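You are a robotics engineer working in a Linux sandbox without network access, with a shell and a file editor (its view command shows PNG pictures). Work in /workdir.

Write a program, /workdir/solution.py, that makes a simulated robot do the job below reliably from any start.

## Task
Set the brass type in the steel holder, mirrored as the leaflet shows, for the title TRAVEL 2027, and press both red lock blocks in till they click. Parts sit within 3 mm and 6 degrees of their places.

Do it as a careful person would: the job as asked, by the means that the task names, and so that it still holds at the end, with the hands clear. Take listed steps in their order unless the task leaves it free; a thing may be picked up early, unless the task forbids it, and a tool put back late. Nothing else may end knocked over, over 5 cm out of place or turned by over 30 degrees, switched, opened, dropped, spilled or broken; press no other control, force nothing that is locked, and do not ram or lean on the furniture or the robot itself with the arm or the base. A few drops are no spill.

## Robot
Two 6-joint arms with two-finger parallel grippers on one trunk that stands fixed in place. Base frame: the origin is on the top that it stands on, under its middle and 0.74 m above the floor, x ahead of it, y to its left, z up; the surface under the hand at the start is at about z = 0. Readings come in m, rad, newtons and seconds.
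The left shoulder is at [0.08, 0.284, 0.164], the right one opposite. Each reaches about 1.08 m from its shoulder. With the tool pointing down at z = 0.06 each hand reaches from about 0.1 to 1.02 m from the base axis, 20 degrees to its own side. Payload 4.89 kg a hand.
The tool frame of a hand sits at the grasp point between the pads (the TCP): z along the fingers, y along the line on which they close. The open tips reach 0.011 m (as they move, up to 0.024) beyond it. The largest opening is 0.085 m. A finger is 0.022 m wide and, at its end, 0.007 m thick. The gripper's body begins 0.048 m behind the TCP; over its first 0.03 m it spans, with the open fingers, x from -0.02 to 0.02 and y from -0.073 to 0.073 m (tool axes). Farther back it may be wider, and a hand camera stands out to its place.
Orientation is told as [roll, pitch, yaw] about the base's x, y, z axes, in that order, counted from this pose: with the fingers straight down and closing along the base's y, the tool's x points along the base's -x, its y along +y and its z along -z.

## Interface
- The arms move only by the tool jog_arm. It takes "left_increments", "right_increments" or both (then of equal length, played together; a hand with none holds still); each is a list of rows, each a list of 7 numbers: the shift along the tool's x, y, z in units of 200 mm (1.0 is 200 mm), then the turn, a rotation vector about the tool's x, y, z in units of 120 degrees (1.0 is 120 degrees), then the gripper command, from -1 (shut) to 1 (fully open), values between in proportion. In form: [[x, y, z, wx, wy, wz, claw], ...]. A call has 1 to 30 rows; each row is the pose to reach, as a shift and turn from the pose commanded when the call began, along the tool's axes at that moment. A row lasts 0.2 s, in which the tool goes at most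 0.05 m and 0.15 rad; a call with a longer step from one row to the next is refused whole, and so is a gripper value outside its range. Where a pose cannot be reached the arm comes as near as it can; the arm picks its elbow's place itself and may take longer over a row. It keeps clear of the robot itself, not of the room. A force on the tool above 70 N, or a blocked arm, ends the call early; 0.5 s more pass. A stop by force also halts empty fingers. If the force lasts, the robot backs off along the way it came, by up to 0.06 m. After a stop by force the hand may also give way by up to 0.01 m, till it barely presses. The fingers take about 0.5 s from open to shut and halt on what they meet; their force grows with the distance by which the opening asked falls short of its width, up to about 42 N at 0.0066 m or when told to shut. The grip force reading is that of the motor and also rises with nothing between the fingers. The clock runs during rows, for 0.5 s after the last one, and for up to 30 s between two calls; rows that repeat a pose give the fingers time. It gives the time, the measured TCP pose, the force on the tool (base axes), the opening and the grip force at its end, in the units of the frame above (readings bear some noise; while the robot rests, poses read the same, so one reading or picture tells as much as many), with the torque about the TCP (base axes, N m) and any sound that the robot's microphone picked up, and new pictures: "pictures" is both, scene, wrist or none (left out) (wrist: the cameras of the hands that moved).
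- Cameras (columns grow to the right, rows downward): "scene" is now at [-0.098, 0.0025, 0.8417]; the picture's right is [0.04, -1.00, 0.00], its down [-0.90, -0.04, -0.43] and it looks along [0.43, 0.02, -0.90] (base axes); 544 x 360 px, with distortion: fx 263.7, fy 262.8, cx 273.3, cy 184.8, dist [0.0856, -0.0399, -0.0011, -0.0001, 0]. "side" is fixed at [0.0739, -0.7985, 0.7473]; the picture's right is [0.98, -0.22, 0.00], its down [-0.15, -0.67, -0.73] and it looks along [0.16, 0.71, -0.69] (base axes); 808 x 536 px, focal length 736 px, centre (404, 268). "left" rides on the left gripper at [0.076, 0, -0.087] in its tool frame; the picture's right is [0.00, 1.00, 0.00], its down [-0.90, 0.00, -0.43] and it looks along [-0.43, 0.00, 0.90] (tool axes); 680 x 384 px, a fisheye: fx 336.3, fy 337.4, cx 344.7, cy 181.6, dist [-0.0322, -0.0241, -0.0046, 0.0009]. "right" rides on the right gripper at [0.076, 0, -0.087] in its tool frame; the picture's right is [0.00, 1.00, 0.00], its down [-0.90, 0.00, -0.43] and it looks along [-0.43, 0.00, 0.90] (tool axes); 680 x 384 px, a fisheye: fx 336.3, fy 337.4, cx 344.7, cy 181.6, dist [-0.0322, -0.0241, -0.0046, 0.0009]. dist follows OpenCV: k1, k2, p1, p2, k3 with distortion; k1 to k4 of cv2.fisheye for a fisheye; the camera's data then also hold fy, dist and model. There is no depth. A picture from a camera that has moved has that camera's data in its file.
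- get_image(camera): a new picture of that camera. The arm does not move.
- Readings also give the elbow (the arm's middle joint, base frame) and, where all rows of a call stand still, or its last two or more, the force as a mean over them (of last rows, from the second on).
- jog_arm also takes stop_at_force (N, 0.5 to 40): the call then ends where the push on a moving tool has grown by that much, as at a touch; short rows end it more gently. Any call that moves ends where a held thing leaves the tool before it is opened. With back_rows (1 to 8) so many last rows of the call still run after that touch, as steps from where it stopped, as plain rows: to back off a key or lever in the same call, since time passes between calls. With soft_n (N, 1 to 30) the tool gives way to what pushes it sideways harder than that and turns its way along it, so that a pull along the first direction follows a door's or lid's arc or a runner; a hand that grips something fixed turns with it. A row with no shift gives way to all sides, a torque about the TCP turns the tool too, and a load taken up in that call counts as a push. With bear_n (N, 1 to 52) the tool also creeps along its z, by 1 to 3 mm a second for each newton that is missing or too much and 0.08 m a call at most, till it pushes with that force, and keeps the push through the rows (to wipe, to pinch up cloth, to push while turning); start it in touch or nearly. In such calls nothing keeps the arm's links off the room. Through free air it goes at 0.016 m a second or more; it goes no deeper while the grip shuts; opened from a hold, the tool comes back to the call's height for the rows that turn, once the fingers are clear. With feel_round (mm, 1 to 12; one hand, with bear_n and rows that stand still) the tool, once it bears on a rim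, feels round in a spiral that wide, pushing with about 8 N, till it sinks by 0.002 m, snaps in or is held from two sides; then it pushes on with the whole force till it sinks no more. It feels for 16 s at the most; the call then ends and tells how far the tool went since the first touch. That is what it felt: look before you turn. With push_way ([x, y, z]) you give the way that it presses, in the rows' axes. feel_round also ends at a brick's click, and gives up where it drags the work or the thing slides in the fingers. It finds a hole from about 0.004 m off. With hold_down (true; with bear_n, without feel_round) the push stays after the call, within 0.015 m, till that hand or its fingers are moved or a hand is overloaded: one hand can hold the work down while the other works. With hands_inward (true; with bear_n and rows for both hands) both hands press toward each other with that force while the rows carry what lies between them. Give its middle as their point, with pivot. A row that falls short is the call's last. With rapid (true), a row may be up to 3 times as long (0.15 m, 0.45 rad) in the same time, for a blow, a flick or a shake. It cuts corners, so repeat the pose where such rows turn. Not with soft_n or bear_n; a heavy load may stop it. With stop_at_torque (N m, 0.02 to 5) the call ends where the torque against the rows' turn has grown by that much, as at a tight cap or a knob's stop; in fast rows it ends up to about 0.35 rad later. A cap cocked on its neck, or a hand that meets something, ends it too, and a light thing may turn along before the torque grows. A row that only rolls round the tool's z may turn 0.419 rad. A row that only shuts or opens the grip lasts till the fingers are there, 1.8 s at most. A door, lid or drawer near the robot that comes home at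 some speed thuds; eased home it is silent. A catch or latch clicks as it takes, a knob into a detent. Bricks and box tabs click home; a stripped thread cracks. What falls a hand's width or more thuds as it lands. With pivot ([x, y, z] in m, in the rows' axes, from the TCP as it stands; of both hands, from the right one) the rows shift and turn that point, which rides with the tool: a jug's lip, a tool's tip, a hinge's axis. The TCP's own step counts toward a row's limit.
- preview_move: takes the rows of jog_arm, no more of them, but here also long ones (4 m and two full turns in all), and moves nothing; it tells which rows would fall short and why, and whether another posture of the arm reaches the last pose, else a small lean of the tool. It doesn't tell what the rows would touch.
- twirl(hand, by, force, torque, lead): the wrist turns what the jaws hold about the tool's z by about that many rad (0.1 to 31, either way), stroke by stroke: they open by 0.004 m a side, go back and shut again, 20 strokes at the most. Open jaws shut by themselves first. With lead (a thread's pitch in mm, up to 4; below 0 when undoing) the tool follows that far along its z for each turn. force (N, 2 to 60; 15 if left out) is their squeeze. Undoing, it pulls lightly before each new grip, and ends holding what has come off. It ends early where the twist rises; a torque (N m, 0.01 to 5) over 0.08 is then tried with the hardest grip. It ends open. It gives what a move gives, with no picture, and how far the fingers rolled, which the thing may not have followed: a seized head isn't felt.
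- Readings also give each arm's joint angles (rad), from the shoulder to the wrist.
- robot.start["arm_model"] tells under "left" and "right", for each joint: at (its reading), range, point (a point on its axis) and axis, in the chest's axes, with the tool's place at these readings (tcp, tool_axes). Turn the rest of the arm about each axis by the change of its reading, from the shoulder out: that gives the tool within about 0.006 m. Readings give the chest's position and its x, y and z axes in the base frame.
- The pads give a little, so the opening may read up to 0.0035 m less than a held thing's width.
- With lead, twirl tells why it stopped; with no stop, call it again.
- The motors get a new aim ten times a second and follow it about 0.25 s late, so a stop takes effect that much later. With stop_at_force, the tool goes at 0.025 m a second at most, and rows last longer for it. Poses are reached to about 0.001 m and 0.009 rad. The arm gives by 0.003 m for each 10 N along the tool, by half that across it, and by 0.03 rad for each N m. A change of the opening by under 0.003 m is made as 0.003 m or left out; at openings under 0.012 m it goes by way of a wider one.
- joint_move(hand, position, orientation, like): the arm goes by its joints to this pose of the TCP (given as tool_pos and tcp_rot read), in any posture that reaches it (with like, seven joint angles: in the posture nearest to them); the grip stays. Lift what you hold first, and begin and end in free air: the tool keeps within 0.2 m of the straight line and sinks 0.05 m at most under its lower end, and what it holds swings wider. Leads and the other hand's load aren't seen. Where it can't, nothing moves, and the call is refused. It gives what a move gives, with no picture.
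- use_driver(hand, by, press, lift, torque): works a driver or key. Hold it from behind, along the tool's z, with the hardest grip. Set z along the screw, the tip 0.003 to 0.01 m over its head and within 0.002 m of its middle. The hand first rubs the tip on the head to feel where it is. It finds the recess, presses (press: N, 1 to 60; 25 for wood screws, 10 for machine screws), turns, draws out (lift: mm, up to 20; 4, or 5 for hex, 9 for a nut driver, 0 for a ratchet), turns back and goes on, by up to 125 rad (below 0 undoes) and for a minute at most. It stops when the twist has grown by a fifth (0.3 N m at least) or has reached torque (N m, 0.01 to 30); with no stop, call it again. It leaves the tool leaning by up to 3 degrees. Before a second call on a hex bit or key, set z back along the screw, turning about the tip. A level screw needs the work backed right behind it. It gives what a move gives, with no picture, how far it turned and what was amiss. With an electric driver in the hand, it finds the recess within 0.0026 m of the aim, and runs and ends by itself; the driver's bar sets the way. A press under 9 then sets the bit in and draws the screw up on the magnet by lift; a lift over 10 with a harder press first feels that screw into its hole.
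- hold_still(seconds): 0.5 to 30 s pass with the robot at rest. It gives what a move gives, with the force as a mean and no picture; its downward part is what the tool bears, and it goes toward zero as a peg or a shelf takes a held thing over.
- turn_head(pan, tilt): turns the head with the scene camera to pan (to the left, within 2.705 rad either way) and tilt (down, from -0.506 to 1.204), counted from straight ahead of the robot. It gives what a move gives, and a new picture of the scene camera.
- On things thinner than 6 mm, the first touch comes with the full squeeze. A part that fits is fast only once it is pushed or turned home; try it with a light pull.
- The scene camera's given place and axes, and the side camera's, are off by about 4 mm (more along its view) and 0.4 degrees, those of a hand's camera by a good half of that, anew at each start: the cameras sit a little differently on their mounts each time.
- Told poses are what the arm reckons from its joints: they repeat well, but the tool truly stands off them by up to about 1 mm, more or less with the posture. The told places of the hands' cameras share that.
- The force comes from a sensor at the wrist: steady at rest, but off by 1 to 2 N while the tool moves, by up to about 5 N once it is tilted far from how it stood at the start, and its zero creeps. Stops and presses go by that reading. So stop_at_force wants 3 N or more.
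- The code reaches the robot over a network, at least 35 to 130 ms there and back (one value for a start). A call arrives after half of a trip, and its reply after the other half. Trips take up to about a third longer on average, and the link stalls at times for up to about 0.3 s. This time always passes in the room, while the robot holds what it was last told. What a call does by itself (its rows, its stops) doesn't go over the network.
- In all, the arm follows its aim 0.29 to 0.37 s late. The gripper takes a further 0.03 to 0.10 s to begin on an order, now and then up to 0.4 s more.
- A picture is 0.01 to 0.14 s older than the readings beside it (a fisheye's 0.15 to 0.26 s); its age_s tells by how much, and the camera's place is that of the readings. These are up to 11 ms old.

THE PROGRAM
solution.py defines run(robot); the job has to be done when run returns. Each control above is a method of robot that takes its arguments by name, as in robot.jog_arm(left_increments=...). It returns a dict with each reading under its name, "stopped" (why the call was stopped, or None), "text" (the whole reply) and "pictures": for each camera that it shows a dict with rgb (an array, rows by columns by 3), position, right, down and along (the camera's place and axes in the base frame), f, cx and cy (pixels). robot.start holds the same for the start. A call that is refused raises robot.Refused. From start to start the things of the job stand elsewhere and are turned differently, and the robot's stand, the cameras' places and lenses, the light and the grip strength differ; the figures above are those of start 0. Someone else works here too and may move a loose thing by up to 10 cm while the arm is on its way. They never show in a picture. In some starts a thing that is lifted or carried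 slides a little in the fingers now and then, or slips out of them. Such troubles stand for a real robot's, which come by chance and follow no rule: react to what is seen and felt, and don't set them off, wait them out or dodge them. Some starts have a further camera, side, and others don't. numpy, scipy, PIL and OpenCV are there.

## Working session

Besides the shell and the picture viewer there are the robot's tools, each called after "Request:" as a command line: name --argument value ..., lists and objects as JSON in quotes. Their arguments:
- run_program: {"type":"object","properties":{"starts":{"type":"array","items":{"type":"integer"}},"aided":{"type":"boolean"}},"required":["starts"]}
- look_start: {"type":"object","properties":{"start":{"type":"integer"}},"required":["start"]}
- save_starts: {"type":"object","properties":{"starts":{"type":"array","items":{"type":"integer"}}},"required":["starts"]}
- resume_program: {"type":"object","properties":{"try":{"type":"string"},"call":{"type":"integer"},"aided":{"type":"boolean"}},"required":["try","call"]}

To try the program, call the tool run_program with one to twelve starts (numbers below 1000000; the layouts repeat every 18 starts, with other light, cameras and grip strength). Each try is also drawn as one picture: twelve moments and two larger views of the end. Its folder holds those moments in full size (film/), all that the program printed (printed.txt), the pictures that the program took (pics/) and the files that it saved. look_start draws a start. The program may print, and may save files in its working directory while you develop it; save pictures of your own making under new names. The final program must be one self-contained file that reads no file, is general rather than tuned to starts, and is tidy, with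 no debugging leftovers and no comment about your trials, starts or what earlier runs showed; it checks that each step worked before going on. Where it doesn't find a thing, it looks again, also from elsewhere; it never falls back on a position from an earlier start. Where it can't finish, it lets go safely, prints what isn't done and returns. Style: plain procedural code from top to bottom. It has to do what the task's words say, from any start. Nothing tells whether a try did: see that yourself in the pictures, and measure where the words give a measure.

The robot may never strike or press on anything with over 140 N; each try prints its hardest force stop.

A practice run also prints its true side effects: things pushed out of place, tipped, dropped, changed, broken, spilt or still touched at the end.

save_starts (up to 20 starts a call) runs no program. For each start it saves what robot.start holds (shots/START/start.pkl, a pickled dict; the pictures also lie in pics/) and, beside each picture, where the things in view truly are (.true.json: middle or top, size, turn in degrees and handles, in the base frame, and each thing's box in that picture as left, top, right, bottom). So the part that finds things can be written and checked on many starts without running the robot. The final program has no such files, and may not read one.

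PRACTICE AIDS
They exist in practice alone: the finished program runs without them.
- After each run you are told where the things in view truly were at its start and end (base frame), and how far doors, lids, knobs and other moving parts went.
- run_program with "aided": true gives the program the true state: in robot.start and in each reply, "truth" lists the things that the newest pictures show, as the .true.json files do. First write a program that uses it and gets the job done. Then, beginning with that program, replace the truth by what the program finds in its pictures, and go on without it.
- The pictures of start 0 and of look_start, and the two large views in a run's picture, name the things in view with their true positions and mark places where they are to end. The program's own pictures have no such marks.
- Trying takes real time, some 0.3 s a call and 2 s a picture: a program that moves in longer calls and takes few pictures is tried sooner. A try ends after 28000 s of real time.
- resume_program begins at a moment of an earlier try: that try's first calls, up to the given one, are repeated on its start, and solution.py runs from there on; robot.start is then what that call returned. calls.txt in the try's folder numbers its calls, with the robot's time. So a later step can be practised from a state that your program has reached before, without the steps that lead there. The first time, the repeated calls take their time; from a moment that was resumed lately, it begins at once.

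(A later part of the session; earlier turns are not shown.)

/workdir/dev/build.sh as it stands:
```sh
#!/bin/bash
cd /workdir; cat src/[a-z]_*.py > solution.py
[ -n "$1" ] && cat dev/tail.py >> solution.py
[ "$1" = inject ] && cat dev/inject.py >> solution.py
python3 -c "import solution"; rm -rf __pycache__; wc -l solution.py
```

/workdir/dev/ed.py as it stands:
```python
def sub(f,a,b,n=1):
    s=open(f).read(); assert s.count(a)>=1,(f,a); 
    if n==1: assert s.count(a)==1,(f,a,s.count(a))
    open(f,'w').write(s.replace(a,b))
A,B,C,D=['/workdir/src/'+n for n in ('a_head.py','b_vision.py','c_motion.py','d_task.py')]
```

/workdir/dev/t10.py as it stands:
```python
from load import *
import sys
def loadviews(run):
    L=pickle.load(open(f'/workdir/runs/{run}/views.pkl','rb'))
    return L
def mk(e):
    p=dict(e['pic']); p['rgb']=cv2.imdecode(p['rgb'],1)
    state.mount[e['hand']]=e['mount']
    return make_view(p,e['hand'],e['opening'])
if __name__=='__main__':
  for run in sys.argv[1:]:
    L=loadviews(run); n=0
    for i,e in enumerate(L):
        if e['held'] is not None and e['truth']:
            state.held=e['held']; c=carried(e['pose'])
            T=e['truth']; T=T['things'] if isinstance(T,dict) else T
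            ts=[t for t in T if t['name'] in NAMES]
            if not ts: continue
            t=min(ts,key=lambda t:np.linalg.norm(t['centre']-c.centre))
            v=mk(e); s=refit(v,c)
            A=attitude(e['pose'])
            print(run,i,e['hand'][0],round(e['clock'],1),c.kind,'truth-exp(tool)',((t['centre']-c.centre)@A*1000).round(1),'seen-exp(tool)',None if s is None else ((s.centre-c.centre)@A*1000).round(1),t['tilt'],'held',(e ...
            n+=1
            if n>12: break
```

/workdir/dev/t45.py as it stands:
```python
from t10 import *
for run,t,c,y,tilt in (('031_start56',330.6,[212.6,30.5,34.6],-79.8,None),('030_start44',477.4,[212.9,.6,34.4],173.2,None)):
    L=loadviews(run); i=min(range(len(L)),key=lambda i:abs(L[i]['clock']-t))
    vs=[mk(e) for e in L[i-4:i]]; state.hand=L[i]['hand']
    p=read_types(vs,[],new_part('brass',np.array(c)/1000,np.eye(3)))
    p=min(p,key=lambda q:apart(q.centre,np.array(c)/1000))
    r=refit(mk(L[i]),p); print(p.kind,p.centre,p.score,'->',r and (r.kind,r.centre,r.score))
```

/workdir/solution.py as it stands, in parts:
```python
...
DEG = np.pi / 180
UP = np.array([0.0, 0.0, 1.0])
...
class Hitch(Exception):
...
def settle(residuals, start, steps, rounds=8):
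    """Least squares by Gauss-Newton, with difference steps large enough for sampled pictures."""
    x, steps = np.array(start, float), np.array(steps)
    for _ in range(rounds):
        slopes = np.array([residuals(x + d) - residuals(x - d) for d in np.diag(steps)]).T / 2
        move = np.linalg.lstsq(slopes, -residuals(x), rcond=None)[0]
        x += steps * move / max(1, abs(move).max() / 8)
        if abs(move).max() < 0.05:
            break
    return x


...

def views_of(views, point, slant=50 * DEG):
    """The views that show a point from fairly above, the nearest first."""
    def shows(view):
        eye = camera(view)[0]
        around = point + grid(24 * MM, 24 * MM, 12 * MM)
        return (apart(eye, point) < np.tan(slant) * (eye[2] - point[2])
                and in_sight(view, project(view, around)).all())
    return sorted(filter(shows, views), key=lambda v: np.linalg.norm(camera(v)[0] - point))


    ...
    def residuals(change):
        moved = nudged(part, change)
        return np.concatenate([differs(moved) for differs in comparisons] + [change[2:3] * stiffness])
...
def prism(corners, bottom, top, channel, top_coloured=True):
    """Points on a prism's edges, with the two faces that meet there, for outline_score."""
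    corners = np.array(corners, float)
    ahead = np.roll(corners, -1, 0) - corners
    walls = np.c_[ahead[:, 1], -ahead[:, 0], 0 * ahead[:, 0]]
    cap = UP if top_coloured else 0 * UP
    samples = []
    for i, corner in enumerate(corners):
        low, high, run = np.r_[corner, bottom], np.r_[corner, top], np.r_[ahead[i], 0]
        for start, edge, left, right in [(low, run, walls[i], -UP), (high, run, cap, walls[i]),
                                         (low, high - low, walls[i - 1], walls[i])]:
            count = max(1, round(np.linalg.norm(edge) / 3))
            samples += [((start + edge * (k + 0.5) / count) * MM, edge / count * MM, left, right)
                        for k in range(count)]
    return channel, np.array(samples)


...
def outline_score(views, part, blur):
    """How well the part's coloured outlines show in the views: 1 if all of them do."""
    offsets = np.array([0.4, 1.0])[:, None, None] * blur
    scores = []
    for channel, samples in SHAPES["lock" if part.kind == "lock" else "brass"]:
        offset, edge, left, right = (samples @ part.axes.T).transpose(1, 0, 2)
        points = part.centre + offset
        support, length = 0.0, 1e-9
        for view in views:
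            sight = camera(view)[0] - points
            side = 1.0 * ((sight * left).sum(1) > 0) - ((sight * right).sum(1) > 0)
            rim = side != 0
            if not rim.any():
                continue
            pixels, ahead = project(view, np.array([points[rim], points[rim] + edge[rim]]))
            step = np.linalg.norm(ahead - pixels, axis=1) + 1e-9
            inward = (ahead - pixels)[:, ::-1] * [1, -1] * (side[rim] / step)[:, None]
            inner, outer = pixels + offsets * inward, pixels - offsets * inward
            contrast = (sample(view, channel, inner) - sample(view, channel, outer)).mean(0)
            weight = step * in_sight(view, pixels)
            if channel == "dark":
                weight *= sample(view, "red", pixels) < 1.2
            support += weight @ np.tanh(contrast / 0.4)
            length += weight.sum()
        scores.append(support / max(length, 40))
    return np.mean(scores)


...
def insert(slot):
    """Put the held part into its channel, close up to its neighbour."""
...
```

```bash
cd /workdir && python3 - <<'E'
import sys; sys.path.insert(0,'dev')
from ed import *
sub(A,'''        move = np.linalg.lstsq(slopes, -residuals(x), rcond=None)[0]
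        x += steps * move / max(1, abs(move).max() / 8)
        if abs(move).max() < 0.05:''','''        change = np.linalg.lstsq(slopes, -residuals(x), rcond=None)[0]
        x += steps * change / max(1, abs(change).max() / 8)
        if abs(change).max() < 0.05:''')
sub(B,'def views_of(views, point, slant=50 * DEG):','def views_of(views, point, off_vertical=50 * DEG):')
sub(B,'np.tan(slant) * (eye[2]','np.tan(off_vertical) * (eye[2]')
sub(B,'low, high, run = ','low, high, span = ')
sub(B,'[(low, run, walls[i], -UP), (high, run, cap, walls[i]),','[(low, span, walls[i], -UP), (high, span, cap, walls[i]),')
sub(B,'            inward = (ahead','            across = (ahead')
sub(B,'pixels + offsets * inward, pixels - offsets * inward','pixels + offsets * across, pixels - offsets * across')
s=open(C).read().rstrip('\n')+'\n\n\n'; open(C,'w').write(s)
E
dev/build.sh && grep -n "slant=" solution.py; cd dev && OMP_NUM_THREADS=1 python3 t45.py && OMP_NUM_THREADS=1 python3 evalset.py "[114,150,173,1,2]" | tail -6; cd .. && cp -r src dev/src_v8 && md5sum solution.py && tail -22 solution.py
```

```text
1533 solution.py
brass [0.21259618 0.03055055 0.03462248] 0.9723439 -> ('V', array([0.21268218, 0.03047974, 0.03462245]), np.float32(0.99148077))
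brass [0.21287134 0.00056096 0.03440555] 0.95454264 -> ('L', array([0.21269705, 0.00063466, 0.03440564]), np.float32(0.99415565))
    114 027_start31     989 lock     tilt   0 n4 lock got    0 slant   0 yaw   178 d [ 0.7 -0.1  1.8] score 0.58 n1
    150 028_start44     476 A        tilt  35 n4 brass got   35 slant  35 yaw     0 d [-0.8  1.6  0.3] score 0.98 n1
    173 028_start47     537 lock     tilt   0 n3 lock got    0 slant   0 yaw  -181 d [ 0.1 -0.1 -0.3] score 0.53 n1
      1 026_start10     769 lock     tilt   0 n4 lock got    0 slant   0 yaw   179 d [0.5 0.2 0.4] score 0.74 n1
      2 026_start11     304 E        tilt  90 n4 brass got   90 slant   0 yaw   -87 d [-1.   0.6  1.4] score 0.58 n1
bad 0 of 5 time 3.2157511256000006
96984acdc4a46861aff7258e704e00a8  solution.py
    for _ in range(3):
        try:
            return action()
        except TROUBLES as hitch:
            print(f"Hitch: {hitch}.")


def run(robot):
    begin(robot)
    state.hand = "left"
    attempt(park)
    state.hand = "right"
    attempt(unpark)
    for slot in slots():
        if not fill(slot):
            break
    attempt(release)
    if state.placed:
        attempt(proof_read)
    attempt(park)
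    for slot in slots()[len(state.placed):]:
        print(f"Not done: the {slot.kind} is not set.")
```

Request:
run_program --starts '[200,201,202,203,204,205,206,207,208,209,210,211]'

```text
start 200: the program ran to its end; ended at 824 s after 417 calls; force stops 0; side effects: none; picture: runs/038_start200/film.png
truly, at the start (base frame, m): steel type holder middle [0.216, 0.028, 0.015], turned -80.0 degrees; letter t type middle [0.221, 0.214, 0.02], turned -90.0 degrees; letter r type middle [0.195, -0.329, 0.012], turned -161.0 degrees; letter a type middle [0.159, 0.266, 0.02], turned -90.0 degrees; letter v type middle [0.221, -0.165, 0.02], turned -84.0 degrees; letter e type middle [0.232, 0.367, 0.012], turned 118.0 degrees; letter l type middle [0.166, -0.224, 0.02], turned -84.0 degrees; diamond type middle [0.135, -0.33, 0.012], turned -139.0 degrees; figure two type middle [0.189, 0.362, 0.012], turned -46.0 degrees; figure nought type middle [0.259, 0.214, 0.012], turned 20.0 degrees; figure two type middle [0.216, -0.113, 0.02], turned -84.0 degrees; figure seven type middle [0.16, -0.172, 0.02], turned -84.0 degrees; diamond type middle [0.221, 0.162, 0.02], turned -90.0 degrees; red lock block middle [0.121, 0.26, 0.013], turned 177.0 degrees; red lock block middle [0.171, -0.275, 0.021], turned -84.0 degrees; type leaflet middle [0.436, 0.004, 0.133], turned -89.0 degrees
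truly, at the end (base frame, m): steel type holder middle [0.216, 0.028, 0.015], turned -80.0 degrees; letter t type middle [0.223, -0.029, 0.03], turned -80.0 degrees; letter r type middle [0.22, -0.011, 0.03], turned -80.0 degrees; letter a type middle [0.216, 0.007, 0.03], turned -80.0 degrees; letter v type middle [0.213, 0.025, 0.03], turned -80.0 degrees; letter e type middle [0.21, 0.042, 0.03], turned -80.0 degrees; letter l type middle [0.207, 0.06, 0.03], turned -80.0 degrees; diamond type middle [0.164, 0.052, 0.03], turned -79.0 degrees; figure two type middle [0.17, 0.017, 0.03], turned -79.0 degrees; figure nought type middle [0.173, -0.001, 0.03], turned -80.0 degrees; figure two type middle [0.177, -0.019, 0.03], turned -80.0 degrees; figure seven type middle [0.167, 0.034, 0.03], turned -79.0 degrees; diamond type middle [0.18, -0.037, 0.03], turned -80.0 degrees; red lock block middle [0.16, 0.073, 0.031], turned -79.0 degrees; red lock block middle [0.203, 0.081, 0.031], turned -79.0 degrees

start 201: the program ran to its end; ended at 827 s after 402 calls; force stops 0; side effects: none; picture: runs/038_start201/film.png
truly, at the start (base frame, m): steel type holder middle [0.184, 0.005, 0.015], turned -5.0 degrees; letter t type middle [0.148, 0.363, 0.012], turned 64.0 degrees; letter r type middle [0.221, -0.278, 0.02], turned -90.0 degrees; letter a type middle [0.154, 0.259, 0.02], turned -78.0 degrees; letter v type middle [0.221, -0.174, 0.02], turned -90.0 degrees; letter e type middle [0.21, 0.368, 0.012], turned -116.0 degrees; letter l type middle [0.159, -0.226, 0.02], turned -90.0 degrees; diamond type middle [0.221, -0.226, 0.02], turned -90.0 degrees; figure two type middle [0.127, 0.149, 0.012], turned 96.0 degrees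; figure nought type middle [0.215, 0.272, 0.02], turned -78.0 degrees; figure two type middle [0.221, -0.122, 0.02], turned -90.0 degrees; figure seven type middle [0.159, -0.174, 0.02], turned -90.0 degrees; diamond type middle [0.236, 0.17, 0.02], turned -78.0 degrees; red lock block middle [0.143, 0.31, 0.021], turned -78.0 degrees; red lock block middle [0.218, -0.324, 0.013], turned -16.0 degrees; type leaflet middle [0.429, 0.053, 0.133], turned -92.0 degrees
truly, at the end (base frame, m): steel type holder middle [0.184, 0.005, 0.015], turned -5.0 degrees; letter t type middle [0.24, -0.003, 0.03], turned -5.0 degrees; letter r type middle [0.222, -0.001, 0.03], turned -5.0 degrees; letter a type middle [0.205, 0.001, 0.03], turned -5.0 degrees; letter v type middle [0.187, 0.002, 0.03], turned -5.0 degrees; letter e type middle [0.169, 0.004, 0.03], turned -5.0 degrees; letter l type middle [0.151, 0.005, 0.03], turned -5.0 degrees; diamond type middle [0.147, -0.039, 0.03], turned 175.0 degrees; figure two type middle [0.219, -0.044, 0.03], turned -5.0 degrees; figure nought type middle [0.201, -0.043, 0.03], turned -5.0 degrees; figure two type middle [0.183, -0.042, 0.03], turned -5.0 degrees; figure seven type middle [0.165, -0.04, 0.03], turned -5.0 degrees; diamond type middle [0.237, -0.046, 0.03], turned -5.0 degrees; red lock block middle [0.126, -0.037, 0.031], turned 175.0 degrees; red lock block middle [0.129, 0.007, 0.031], turned 175.0 degrees

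start 202: the simulator could not run this start; take another

start 203: the program ran to its end; ended at 1037 s after 524 calls; force stops 0; side effects: none; picture: runs/038_start203/film.png
truly, at the start (base frame, m): steel type holder middle [0.156, 0.034, 0.015], turned 95.0 degrees; letter t type middle [0.232, 0.36, 0.012], turned -145.0 degrees; letter r type middle [0.221, -0.278, 0.02], turned -90.0 degrees; letter a type middle [0.159, 0.266, 0.02], turned -90.0 degrees; letter v type middle [0.221, -0.174, 0.02], turned -90.0 degrees; letter e type middle [0.165, 0.36, 0.012], turned 57.0 degrees; letter l type middle [0.121, -0.299, 0.012], turned 7.0 degrees; diamond type middle [0.221, -0.226, 0.02], turned -90.0 degrees; figure two type middle [0.258, 0.276, 0.012], turned 172.0 degrees; figure nought type middle [0.257, 0.213, 0.012], turned -2.0 degrees; figure two type middle [0.166, -0.329, 0.012], turned -105.0 degrees; figure seven type middle [0.159, -0.174, 0.02], turned -90.0 degrees; diamond type middle [0.221, 0.162, 0.02], turned -90.0 degrees; red lock block middle [0.159, 0.318, 0.021], turned -90.0 degrees; red lock block middle [0.159, -0.278, 0.021], turned -90.0 degrees; type leaflet middle [0.433, 0.095, 0.133], turned -95.0 degrees
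truly, at the end (base frame, m): steel type holder middle [0.156, 0.034, 0.015], turned 95.0 degrees; letter t type middle [0.154, 0.091, 0.03], turned 95.0 degrees; letter r type middle [0.156, 0.073, 0.03], turned 95.0 degrees; letter a type middle [0.157, 0.055, 0.03], turned 95.0 degrees; letter v type middle [0.159, 0.037, 0.03], turned 95.0 degrees; letter e type middle [0.16, 0.019, 0.03], turned 95.0 degrees; letter l type middle [0.162, 0.001, 0.03], turned 95.0 degrees; diamond type middle [0.198, 0.095, 0.03], turned -85.0 degrees; figure two type middle [0.202, 0.041, 0.03], turned 95.0 degrees; figure nought type middle [0.201, 0.059, 0.03], turned -85.0 degrees; figure two type middle [0.2, 0.077, 0.03], turned 95.0 degrees; figure seven type middle [0.204, 0.023, 0.03], turned 95.0 degrees; diamond type middle [0.206, 0.005, 0.03], turned -85.0 degrees; red lock block middle [0.207, -0.016, 0.031], turned -85.0 degrees; red lock block middle [0.164, -0.02, 0.031], turned -85.0 degrees
Hitch with the T: it does not sit in its place.

start 204: the program ran to its end; ended at 1135 s after 570 calls; force stops 0; side effects: none; picture: runs/038_start204/film.png
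truly, at the start (base frame, m): steel type holder middle [0.192, 0.066, 0.015], turned -90.0 degrees; letter t type middle [0.221, 0.264, 0.02], turned -90.0 degrees; letter r type middle [0.229, -0.225, 0.02], turned -88.0 degrees; letter a type middle [0.159, 0.316, 0.02], turned -90.0 degrees; letter v type middle [0.225, -0.121, 0.02], turned -88.0 degrees; letter e type middle [0.221, 0.368, 0.02], turned -90.0 degrees; letter l type middle [0.131, -0.271, 0.012], turned -44.0 degrees; diamond type middle [0.227, -0.173, 0.02], turned -88.0 degrees; figure two type middle [0.171, 0.409, 0.012], turned -109.0 degrees; figure nought type middle [0.221, 0.316, 0.02], turned -90.0 degrees; figure two type middle [0.224, -0.069, 0.02], turned -88.0 degrees; figure seven type middle [0.214, -0.28, 0.009], turned 145.0 degrees; diamond type middle [0.102, 0.192, 0.009], turned -176.0 degrees; red lock block middle [0.236, 0.412, 0.013], turned 62.0 degrees; red lock block middle [0.167, -0.227, 0.021], turned -88.0 degrees; type leaflet middle [0.434, 0.087, 0.133], turned -73.0 degrees
truly, at the end (base frame, m): steel type holder middle [0.192, 0.066, 0.015], turned -90.0 degrees; letter t type middle [0.188, 0.009, 0.03], turned -90.0 degrees; letter r type middle [0.189, 0.027, 0.03], turned -90.0 degrees; letter a type middle [0.189, 0.045, 0.03], turned -90.0 degrees; letter v type middle [0.189, 0.063, 0.03], turned -90.0 degrees; letter e type middle [0.189, 0.081, 0.03], turned -90.0 degrees; letter l type middle [0.189, 0.099, 0.03], turned -91.0 degrees; diamond type middle [0.146, 0.099, 0.03], turned -90.0 degrees; figure two type middle [0.145, 0.063, 0.03], turned -90.0 degrees; figure nought type middle [0.145, 0.045, 0.03], turned -90.0 degrees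; figure two type middle [0.145, 0.027, 0.03], turned -90.0 degrees; figure seven type middle [0.145, 0.081, 0.03], turned -90.0 degrees; diamond type middle [0.144, 0.009, 0.03], turned -90.0 degrees; red lock block middle [0.146, 0.121, 0.031], turned 90.0 degrees; red lock block middle [0.19, 0.12, 0.031], turned -90.0 degrees

start 205: the program ran to its end; ended at 905 s after 458 calls; force stops 0; side effects: none; picture: runs/038_start205/film.png
truly, at the start (base frame, m): steel type holder middle [0.197, 0.015, 0.015], turned -102.0 degrees; letter t type middle [0.221, 0.214, 0.02], turned -90.0 degrees; letter r type middle [0.174, -0.324, 0.012], turned 15.0 degrees; letter a type middle [0.121, 0.248, 0.012], turned -19.0 degrees; letter v type middle [0.221, -0.174, 0.02], turned -90.0 degrees; letter e type middle [0.256, 0.369, 0.012], turned 17.0 degrees; letter l type middle [0.159, -0.226, 0.02], turned -90.0 degrees; diamond type middle [0.221, -0.226, 0.02], turned -90.0 degrees; figure two type middle [0.159, 0.214, 0.02], turned -90.0 degrees; figure nought type middle [0.216, 0.36, 0.012], turned 132.0 degrees; figure two type middle [0.221, -0.122, 0.02], turned -90.0 degrees; figure seven type middle [0.241, -0.325, 0.012], turned 12.0 degrees; diamond type middle [0.257, 0.242, 0.012], turned 177.0 degrees; red lock block middle [0.148, 0.365, 0.013], turned 126.0 degrees; red lock block middle [0.159, -0.278, 0.021], turned -90.0 degrees; type leaflet middle [0.432, 0.02, 0.133], turned -100.0 degrees
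truly, at the end (base frame, m): steel type holder middle [0.197, 0.015, 0.015], turned -102.0 degrees; letter t type middle [0.183, -0.04, 0.03], turned -102.0 degrees; letter r type middle [0.187, -0.022, 0.03], turned -102.0 degrees; letter a type middle [0.19, -0.004, 0.03], turned -102.0 degrees; letter v type middle [0.194, 0.013, 0.03], turned -102.0 degrees; letter e type middle [0.198, 0.031, 0.03], turned -102.0 degrees; letter l type middle [0.201, 0.048, 0.03], turned -102.0 degrees; diamond type middle [0.139, -0.031, 0.03], turned -102.0 degrees; figure two type middle [0.151, 0.022, 0.03], turned -102.0 degrees; figure nought type middle [0.147, 0.005, 0.03], turned 78.0 degrees; figure two type middle [0.144, -0.013, 0.03], turned -102.0 degrees; figure seven type middle [0.155, 0.04, 0.03], turned -102.0 degrees; diamond type middle [0.158, 0.057, 0.03], turned 78.0 degrees; red lock block middle [0.206, 0.069, 0.031], turned -101.0 degrees; red lock block middle [0.163, 0.078, 0.031], turned -101.0 degrees
Hitch with the L: a part slipped out of the fingers.
Hitch with the lock: a part slipped out of the fingers.

start 206: the program ran to its end; ended at 963 s after 471 calls; force stops 0; side effects: none; picture: runs/038_start206/film.png
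truly, at the start (base frame, m): steel type holder middle [0.164, 0.0, 0.015], turned 175.0 degrees; letter t type middle [0.221, 0.214, 0.02], turned -90.0 degrees; letter r type middle [0.177, -0.328, 0.012], turned 23.0 degrees; letter a type middle [0.159, 0.266, 0.02], turned -90.0 degrees; letter v type middle [0.121, -0.248, 0.012], turned 178.0 degrees; letter e type middle [0.221, 0.318, 0.02], turned -90.0 degrees; letter l type middle [0.159, -0.226, 0.02], turned -90.0 degrees; diamond type middle [0.221, -0.226, 0.02], turned -90.0 degrees; figure two type middle [0.159, 0.214, 0.02], turned -90.0 degrees; figure nought type middle [0.175, 0.371, 0.012], turned -152.0 degrees; figure two type middle [0.221, -0.122, 0.02], turned -90.0 degrees; figure seven type middle [0.159, -0.174, 0.02], turned -90.0 degrees; diamond type middle [0.121, 0.139, 0.012], turned -91.0 degrees; red lock block middle [0.222, 0.361, 0.013], turned 167.0 degrees; red lock block middle [0.127, -0.32, 0.013], turned 108.0 degrees; type leaflet middle [0.42, 0.055, 0.133], turned -107.0 degrees
truly, at the end (base frame, m): steel type holder middle [0.164, 0.0, 0.015], turned 175.0 degrees; letter t type middle [0.108, 0.008, 0.03], turned 175.0 degrees; letter r type middle [0.125, 0.006, 0.03], turned 175.0 degrees; letter a type middle [0.143, 0.005, 0.03], turned 175.0 degrees; letter v type middle [0.161, 0.003, 0.03], turned 175.0 degrees; letter e type middle [0.179, 0.002, 0.03], turned 175.0 degrees; letter l type middle [0.197, 0.0, 0.03], turned 175.0 degrees; diamond type middle [0.201, 0.044, 0.03], turned 175.0 degrees; figure two type middle [0.165, 0.047, 0.03], turned 175.0 degrees; figure nought type middle [0.147, 0.048, 0.03], turned -5.0 degrees; figure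 two type middle [0.129, 0.05, 0.03], turned 175.0 degrees; figure seven type middle [0.183, 0.046, 0.03], turned 175.0 degrees; diamond type middle [0.111, 0.052, 0.03], turned -5.0 degrees; red lock block middle [0.222, 0.042, 0.031], turned -5.0 degrees; red lock block middle [0.219, -0.002, 0.031], turned -5.0 degrees

start 207: the program ran to its end; ended at 1103 s after 594 calls; force stops 0; side effects: none; picture: runs/038_start207/film.png
truly, at the start (base frame, m): steel type holder middle [0.229, 0.012, 0.015], turned -88.0 degrees; letter t type middle [0.221, 0.214, 0.02], turned -90.0 degrees; letter r type middle [0.13, -0.33, 0.012], turned -49.0 degrees; letter a type middle [0.159, 0.266, 0.02], turned -90.0 degrees; letter v type middle [0.221, -0.174, 0.02], turned -90.0 degrees; letter e type middle [0.151, 0.368, 0.012], turned -6.0 degrees; letter l type middle [0.159, -0.226, 0.02], turned -90.0 degrees; diamond type middle [0.221, -0.226, 0.02], turned -90.0 degrees; figure two type middle [0.159, 0.214, 0.02], turned -90.0 degrees; figure nought type middle [0.224, 0.36, 0.012], turned 49.0 degrees; figure two type middle [0.1, -0.138, 0.009], turned 2.0 degrees; figure seven type middle [0.159, -0.174, 0.02], turned -90.0 degrees; diamond type middle [0.221, 0.162, 0.02], turned -90.0 degrees; red lock block middle [0.159, 0.318, 0.021], turned -90.0 degrees; red lock block middle [0.159, -0.278, 0.021], turned -90.0 degrees; type leaflet middle [0.438, -0.011, 0.133], turned -93.0 degrees
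truly, at the end (base frame, m): steel type holder middle [0.229, 0.012, 0.015], turned -88.0 degrees; letter t type middle [0.229, -0.045, 0.03], turned -88.0 degrees; letter r type middle [0.228, -0.027, 0.03], turned -88.0 degrees; letter a type middle [0.227, -0.009, 0.03], turned -88.0 degrees; letter v type middle [0.227, 0.009, 0.03], turned -88.0 degrees; letter e type middle [0.226, 0.027, 0.03], turned -88.0 degrees; letter l type middle [0.225, 0.045, 0.03], turned -88.0 degrees; diamond type middle [0.181, 0.043, 0.03], turned -88.0 degrees; figure two type middle [0.183, 0.007, 0.03], turned -88.0 degrees; figure nought type middle [0.183, -0.011, 0.03], turned 92.0 degrees; figure two type middle [0.184, -0.029, 0.03], turned -88.0 degrees; figure seven type middle [0.182, 0.025, 0.03], turned -88.0 degrees; diamond type middle [0.185, -0.047, 0.03], turned -88.0 degrees; red lock block middle [0.18, 0.065, 0.031], turned 92.0 degrees; red lock block middle [0.224, 0.066, 0.031], turned -87.0 degrees
Hitch with the R: the fingers did not close on the brass as they should.
Hitch with the A: a part slipped out of the fingers.
Hitch with the A: a part slipped out of the fingers.

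start 208: the program ran to its end; ended at 880 s after 459 calls; force stops 0; side effects: none; picture: runs/038_start208/film.png
truly, at the start (base frame, m): steel type holder middle [0.202, -0.068, 0.015], turned 82.0 degrees; letter t type middle [0.221, 0.114, 0.02], turned -90.0 degrees; letter r type middle [0.169, -0.426, 0.012], turned -64.0 degrees; letter a type middle [0.159, 0.166, 0.02], turned -90.0 degrees; letter v type middle [0.121, -0.292, 0.012], turned 13.0 degrees; letter e type middle [0.221, 0.218, 0.02], turned -90.0 degrees; letter l type middle [0.159, -0.326, 0.02], turned -90.0 degrees; diamond type middle [0.263, -0.305, 0.012], turned 23.0 degrees; figure two type middle [0.221, 0.264, 0.012], turned 2.0 degrees; figure nought type middle [0.221, 0.166, 0.02], turned -90.0 degrees; figure two type middle [0.221, -0.222, 0.02], turned -90.0 degrees; figure seven type middle [0.259, -0.225, 0.012], turned 166.0 degrees; diamond type middle [0.156, 0.268, 0.012], turned -118.0 degrees; red lock block middle [0.159, 0.218, 0.021], turned -90.0 degrees; red lock block middle [0.256, -0.415, 0.013], turned -34.0 degrees; type leaflet middle [0.422, -0.126, 0.133], turned -97.0 degrees
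truly, at the end (base frame, m): steel type holder middle [0.202, -0.068, 0.015], turned 82.0 degrees; letter t type middle [0.213, -0.012, 0.03], turned 82.0 degrees; letter r type middle [0.211, -0.03, 0.03], turned 82.0 degrees; letter a type middle [0.208, -0.048, 0.03], turned 82.0 degrees; letter v type middle [0.206, -0.066, 0.03], turned 82.0 degrees; letter e type middle [0.203, -0.084, 0.03], turned 82.0 degrees; letter l type middle [0.201, -0.101, 0.03], turned 82.0 degrees; diamond type middle [0.257, -0.019, 0.03], turned -98.0 degrees; figure two type middle [0.249, -0.072, 0.03], turned 82.0 degrees; figure nought type middle [0.252, -0.054, 0.03], turned -98.0 degrees; figure two type middle [0.254, -0.037, 0.03], turned 82.0 degrees; figure seven type middle [0.246, -0.09, 0.03], turned 82.0 degrees; diamond type middle [0.244, -0.108, 0.03], turned -98.0 degrees; red lock block middle [0.241, -0.129, 0.031], turned -98.0 degrees; red lock block middle [0.197, -0.123, 0.031], turned -99.0 degrees

start 209: the program ran to its end; ended at 912 s after 474 calls; force stops 0; side effects: none; picture: runs/038_start209/film.png
truly, at the start (base frame, m): steel type holder middle [0.192, 0.024, 0.015], turned -90.0 degrees; letter t type middle [0.221, 0.214, 0.02], turned -90.0 degrees; letter r type middle [0.221, -0.278, 0.02], turned -90.0 degrees; letter a type middle [0.159, 0.266, 0.02], turned -90.0 degrees; letter v type middle [0.221, -0.174, 0.02], turned -90.0 degrees; letter e type middle [0.158, 0.375, 0.009], turned -91.0 degrees; letter l type middle [0.143, -0.322, 0.012], turned 30.0 degrees; diamond type middle [0.221, -0.226, 0.02], turned -90.0 degrees; figure two type middle [0.159, 0.214, 0.02], turned -90.0 degrees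; figure nought type middle [0.221, 0.266, 0.02], turned -90.0 degrees; figure two type middle [0.256, -0.138, 0.012], turned 4.0 degrees; figure seven type middle [0.159, -0.174, 0.02], turned -90.0 degrees; diamond type middle [0.221, 0.162, 0.02], turned -90.0 degrees; red lock block middle [0.205, 0.366, 0.013], turned 131.0 degrees; red lock block middle [0.241, -0.328, 0.013], turned -82.0 degrees; type leaflet middle [0.441, 0.009, 0.133], turned -72.0 degrees
truly, at the end (base frame, m): steel type holder middle [0.192, 0.024, 0.015], turned -90.0 degrees; letter t type middle [0.189, -0.033, 0.03], turned -90.0 degrees; letter r type middle [0.189, -0.015, 0.03], turned -90.0 degrees; letter a type middle [0.189, 0.003, 0.03], turned -90.0 degrees; letter v type middle [0.189, 0.021, 0.03], turned -90.0 degrees; letter e type middle [0.189, 0.039, 0.03], turned -90.0 degrees; letter l type middle [0.189, 0.057, 0.03], turned -90.0 degrees; diamond type middle [0.145, -0.032, 0.03], turned -90.0 degrees; figure two type middle [0.145, -0.014, 0.03], turned -90.0 degrees; figure nought type middle [0.145, 0.004, 0.03], turned -90.0 degrees; figure two type middle [0.145, 0.022, 0.03], turned -90.0 degrees; figure seven type middle [0.145, 0.04, 0.03], turned -90.0 degrees; diamond type middle [0.145, 0.058, 0.03], turned -90.0 degrees; red lock block middle [0.189, 0.079, 0.031], turned 89.0 degrees; red lock block middle [0.145, 0.079, 0.031], turned -91.0 degrees
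Hitch with the R: a part slipped out of the fingers.

start 210: the program ran to its end; ended at 1513 s after 861 calls; force stops 0; side effects: none; picture: runs/038_start210/film.png
truly, at the start (base frame, m): steel type holder middle [0.226, 0.02, 0.015], turned 99.0 degrees; letter t type middle [0.245, 0.361, 0.012], turned -67.0 degrees; letter r type middle [0.259, -0.17, 0.012], turned -4.0 degrees; letter a type middle [0.159, 0.266, 0.02], turned -90.0 degrees; letter v type middle [0.221, -0.174, 0.02], turned -90.0 degrees; letter e type middle [0.221, 0.318, 0.02], turned -90.0 degrees; letter l type middle [0.102, -0.266, 0.009], turned -169.0 degrees; diamond type middle [0.221, -0.226, 0.02], turned -90.0 degrees; figure two type middle [0.187, 0.355, 0.012], turned 90.0 degrees; figure nought type middle [0.221, 0.266, 0.02], turned -90.0 degrees; figure two type middle [0.221, -0.122, 0.02], turned -90.0 degrees; figure seven type middle [0.177, -0.327, 0.012], turned -150.0 degrees; diamond type middle [0.221, 0.162, 0.02], turned -90.0 degrees; red lock block middle [0.159, 0.318, 0.021], turned -90.0 degrees; red lock block middle [0.125, -0.32, 0.013], turned -133.0 degrees; type leaflet middle [0.426, 0.027, 0.133], turned -91.0 degrees
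truly, at the end (base frame, m): steel type holder middle [0.226, 0.02, 0.015], turned 99.0 degrees; letter t type middle [0.22, 0.077, 0.03], turned 100.0 degrees; letter r type middle [0.223, 0.059, 0.03], turned 100.0 degrees; letter a type middle [0.225, 0.041, 0.03], turned 100.0 degrees; letter v type middle [0.228, 0.024, 0.03], turned 100.0 degrees; letter e type middle [0.232, 0.006, 0.03], turned 100.0 degrees; letter l type middle [0.235, -0.012, 0.03], turned 100.0 degrees; diamond type middle [0.278, -0.005, 0.03], turned 99.0 degrees; figure two type middle [0.272, 0.031, 0.03], turned 99.0 degrees; figure nought type middle [0.269, 0.049, 0.03], turned -81.0 degrees; figure two type middle [0.266, 0.066, 0.03], turned 99.0 degrees; figure seven type middle [0.275, 0.013, 0.03], turned 99.0 degrees; diamond type middle [0.263, 0.084, 0.03], turned -81.0 degrees; red lock block middle [0.282, -0.026, 0.031], turned -81.0 degrees; red lock block middle [0.238, -0.033, 0.031], turned -81.0 degrees
Hitch with the L: a part slipped out of the fingers.
Hitch with the L: a part slipped out of the fingers.
Hitch with the L: it does not sit in its place.
Hitch with the diamond: a part slipped out of the fingers.

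start 211: the program ran to its end; ended at 1334 s after 613 calls; force stops 0; side effects: none; picture: runs/038_start211/film.png
truly, at the start (base frame, m): steel type holder middle [0.185, -0.081, 0.015], turned -20.0 degrees; letter t type middle [0.276, 0.137, 0.009], turned -175.0 degrees; letter r type middle [0.174, -0.417, 0.012], turned 77.0 degrees; letter a type middle [0.159, 0.166, 0.02], turned -90.0 degrees; letter v type middle [0.221, -0.274, 0.02], turned -90.0 degrees; letter e type middle [0.221, 0.218, 0.02], turned -90.0 degrees; letter l type middle [0.241, -0.429, 0.012], turned -60.0 degrees; diamond type middle [0.221, -0.326, 0.02], turned -90.0 degrees; figure two type middle [0.159, 0.114, 0.02], turned -90.0 degrees; figure nought type middle [0.185, 0.256, 0.012], turned 73.0 degrees; figure two type middle [0.221, -0.222, 0.02], turned -90.0 degrees; figure seven type middle [0.159, -0.274, 0.02], turned -90.0 degrees; diamond type middle [0.221, 0.062, 0.02], turned -90.0 degrees; red lock block middle [0.25, 0.26, 0.013], turned -69.0 degrees; red lock block middle [0.159, -0.378, 0.021], turned -90.0 degrees; type leaflet middle [0.41, -0.174, 0.133], turned -86.0 degrees
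truly, at the end (base frame, m): steel type holder middle [0.185, -0.082, 0.015], turned -21.0 degrees; letter t type middle [0.238, -0.105, 0.03], turned -21.0 degrees; letter r type middle [0.221, -0.098, 0.03], turned -21.0 degrees; letter a type middle [0.204, -0.092, 0.03], turned -21.0 degrees; letter v type middle [0.187, -0.086, 0.03], turned -21.0 degrees; letter e type middle [0.17, -0.079, 0.03], turned -21.0 degrees; letter l type middle [0.153, -0.073, 0.03], turned -21.0 degrees; diamond type middle [0.138, -0.114, 0.03], turned -21.0 degrees; figure two type middle [0.171, -0.127, 0.03], turned -21.0 degrees; figure nought type middle [0.188, -0.133, 0.03], turned -21.0 degrees; figure two type middle [0.205, -0.14, 0.03], turned -21.0 degrees; figure seven type middle [0.155, -0.12, 0.03], turned -21.0 degrees; diamond type middle [0.222, -0.146, 0.03], turned 159.0 degrees; red lock block middle [0.133, -0.066, 0.031], turned -21.0 degrees; red lock block middle [0.118, -0.107, 0.031], turned 160.0 degrees
Hitch with the T: a part slipped out of the fingers.
Hitch with the T: a part slipped out of the fingers.
```

```bash
cd /workdir && md5sum solution.py && wc -l solution.py && ls runs | tail -15 && ls runs/038_start210
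```

```text
96984acdc4a46861aff7258e704e00a8  solution.py
1533 solution.py
037_start91
037_start96
037_start98
037_start99
038_start200
038_start201
038_start203
038_start204
038_start205
038_start206
038_start207
038_start208
038_start209
038_start210
038_start211
calls.txt
film
film.png
pics
printed.txt
solution.py
```

View /workdir/runs/038_start210/film.png

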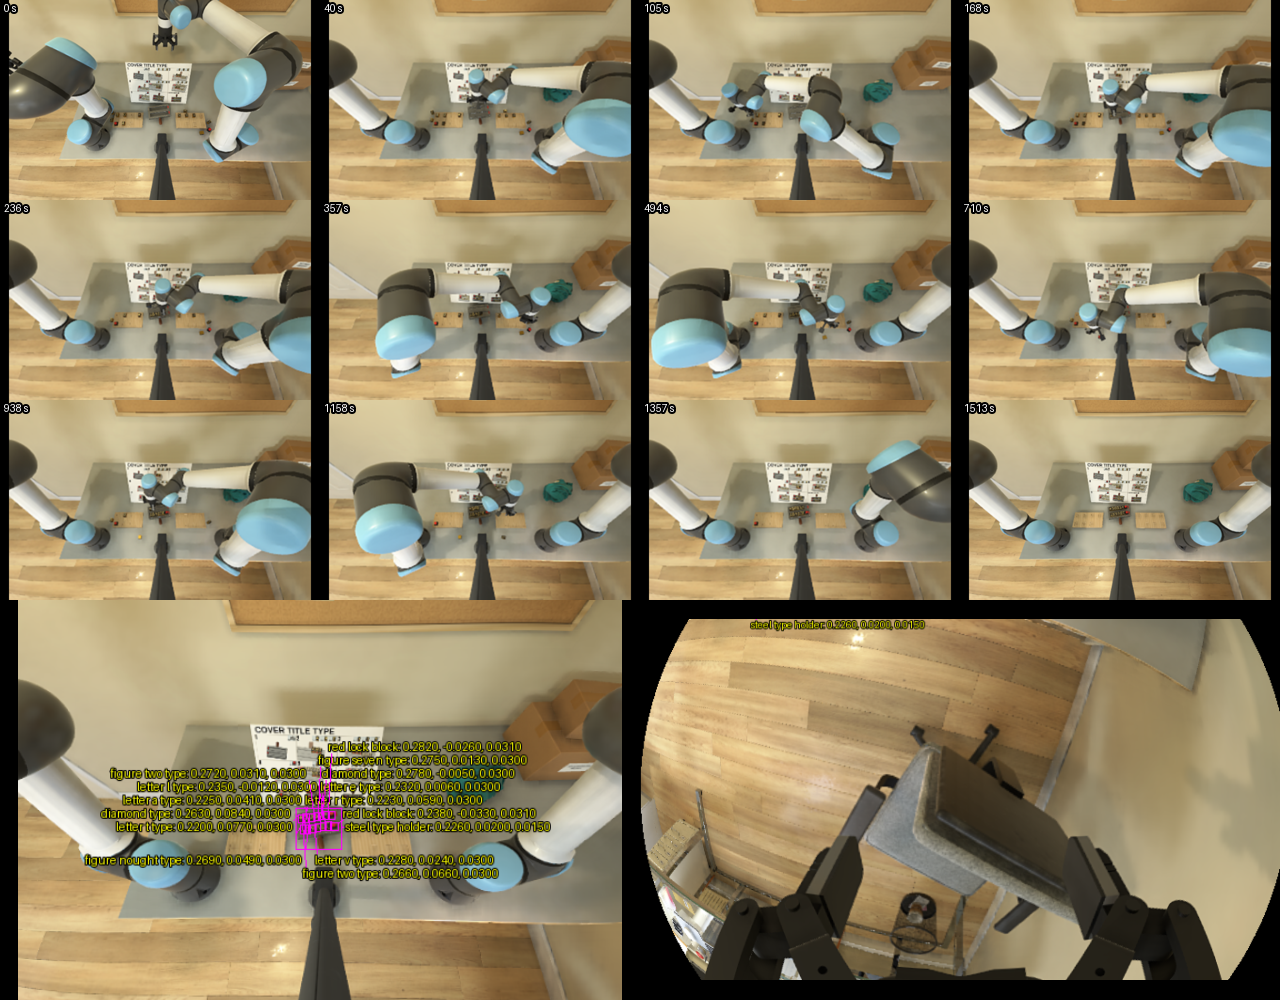

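```bash
cd /workdir && cat runs/038_start210/printed.txt; ls runs/038_start210/film
```

```text
Hitch with the L: a part slipped out of the fingers.
Hitch with the L: a part slipped out of the fingers.
Hitch with the L: it does not sit in its place.
Hitch with the diamond: a part slipped out of the fingers.
00_0s.png
01_40s.png
02_105s.png
03_168s.png
04_236s.png
05_357s.png
06_494s.png
07_710s.png
08_938s.png
09_1158s.png
10_1357s.png
11_1513s.png
```

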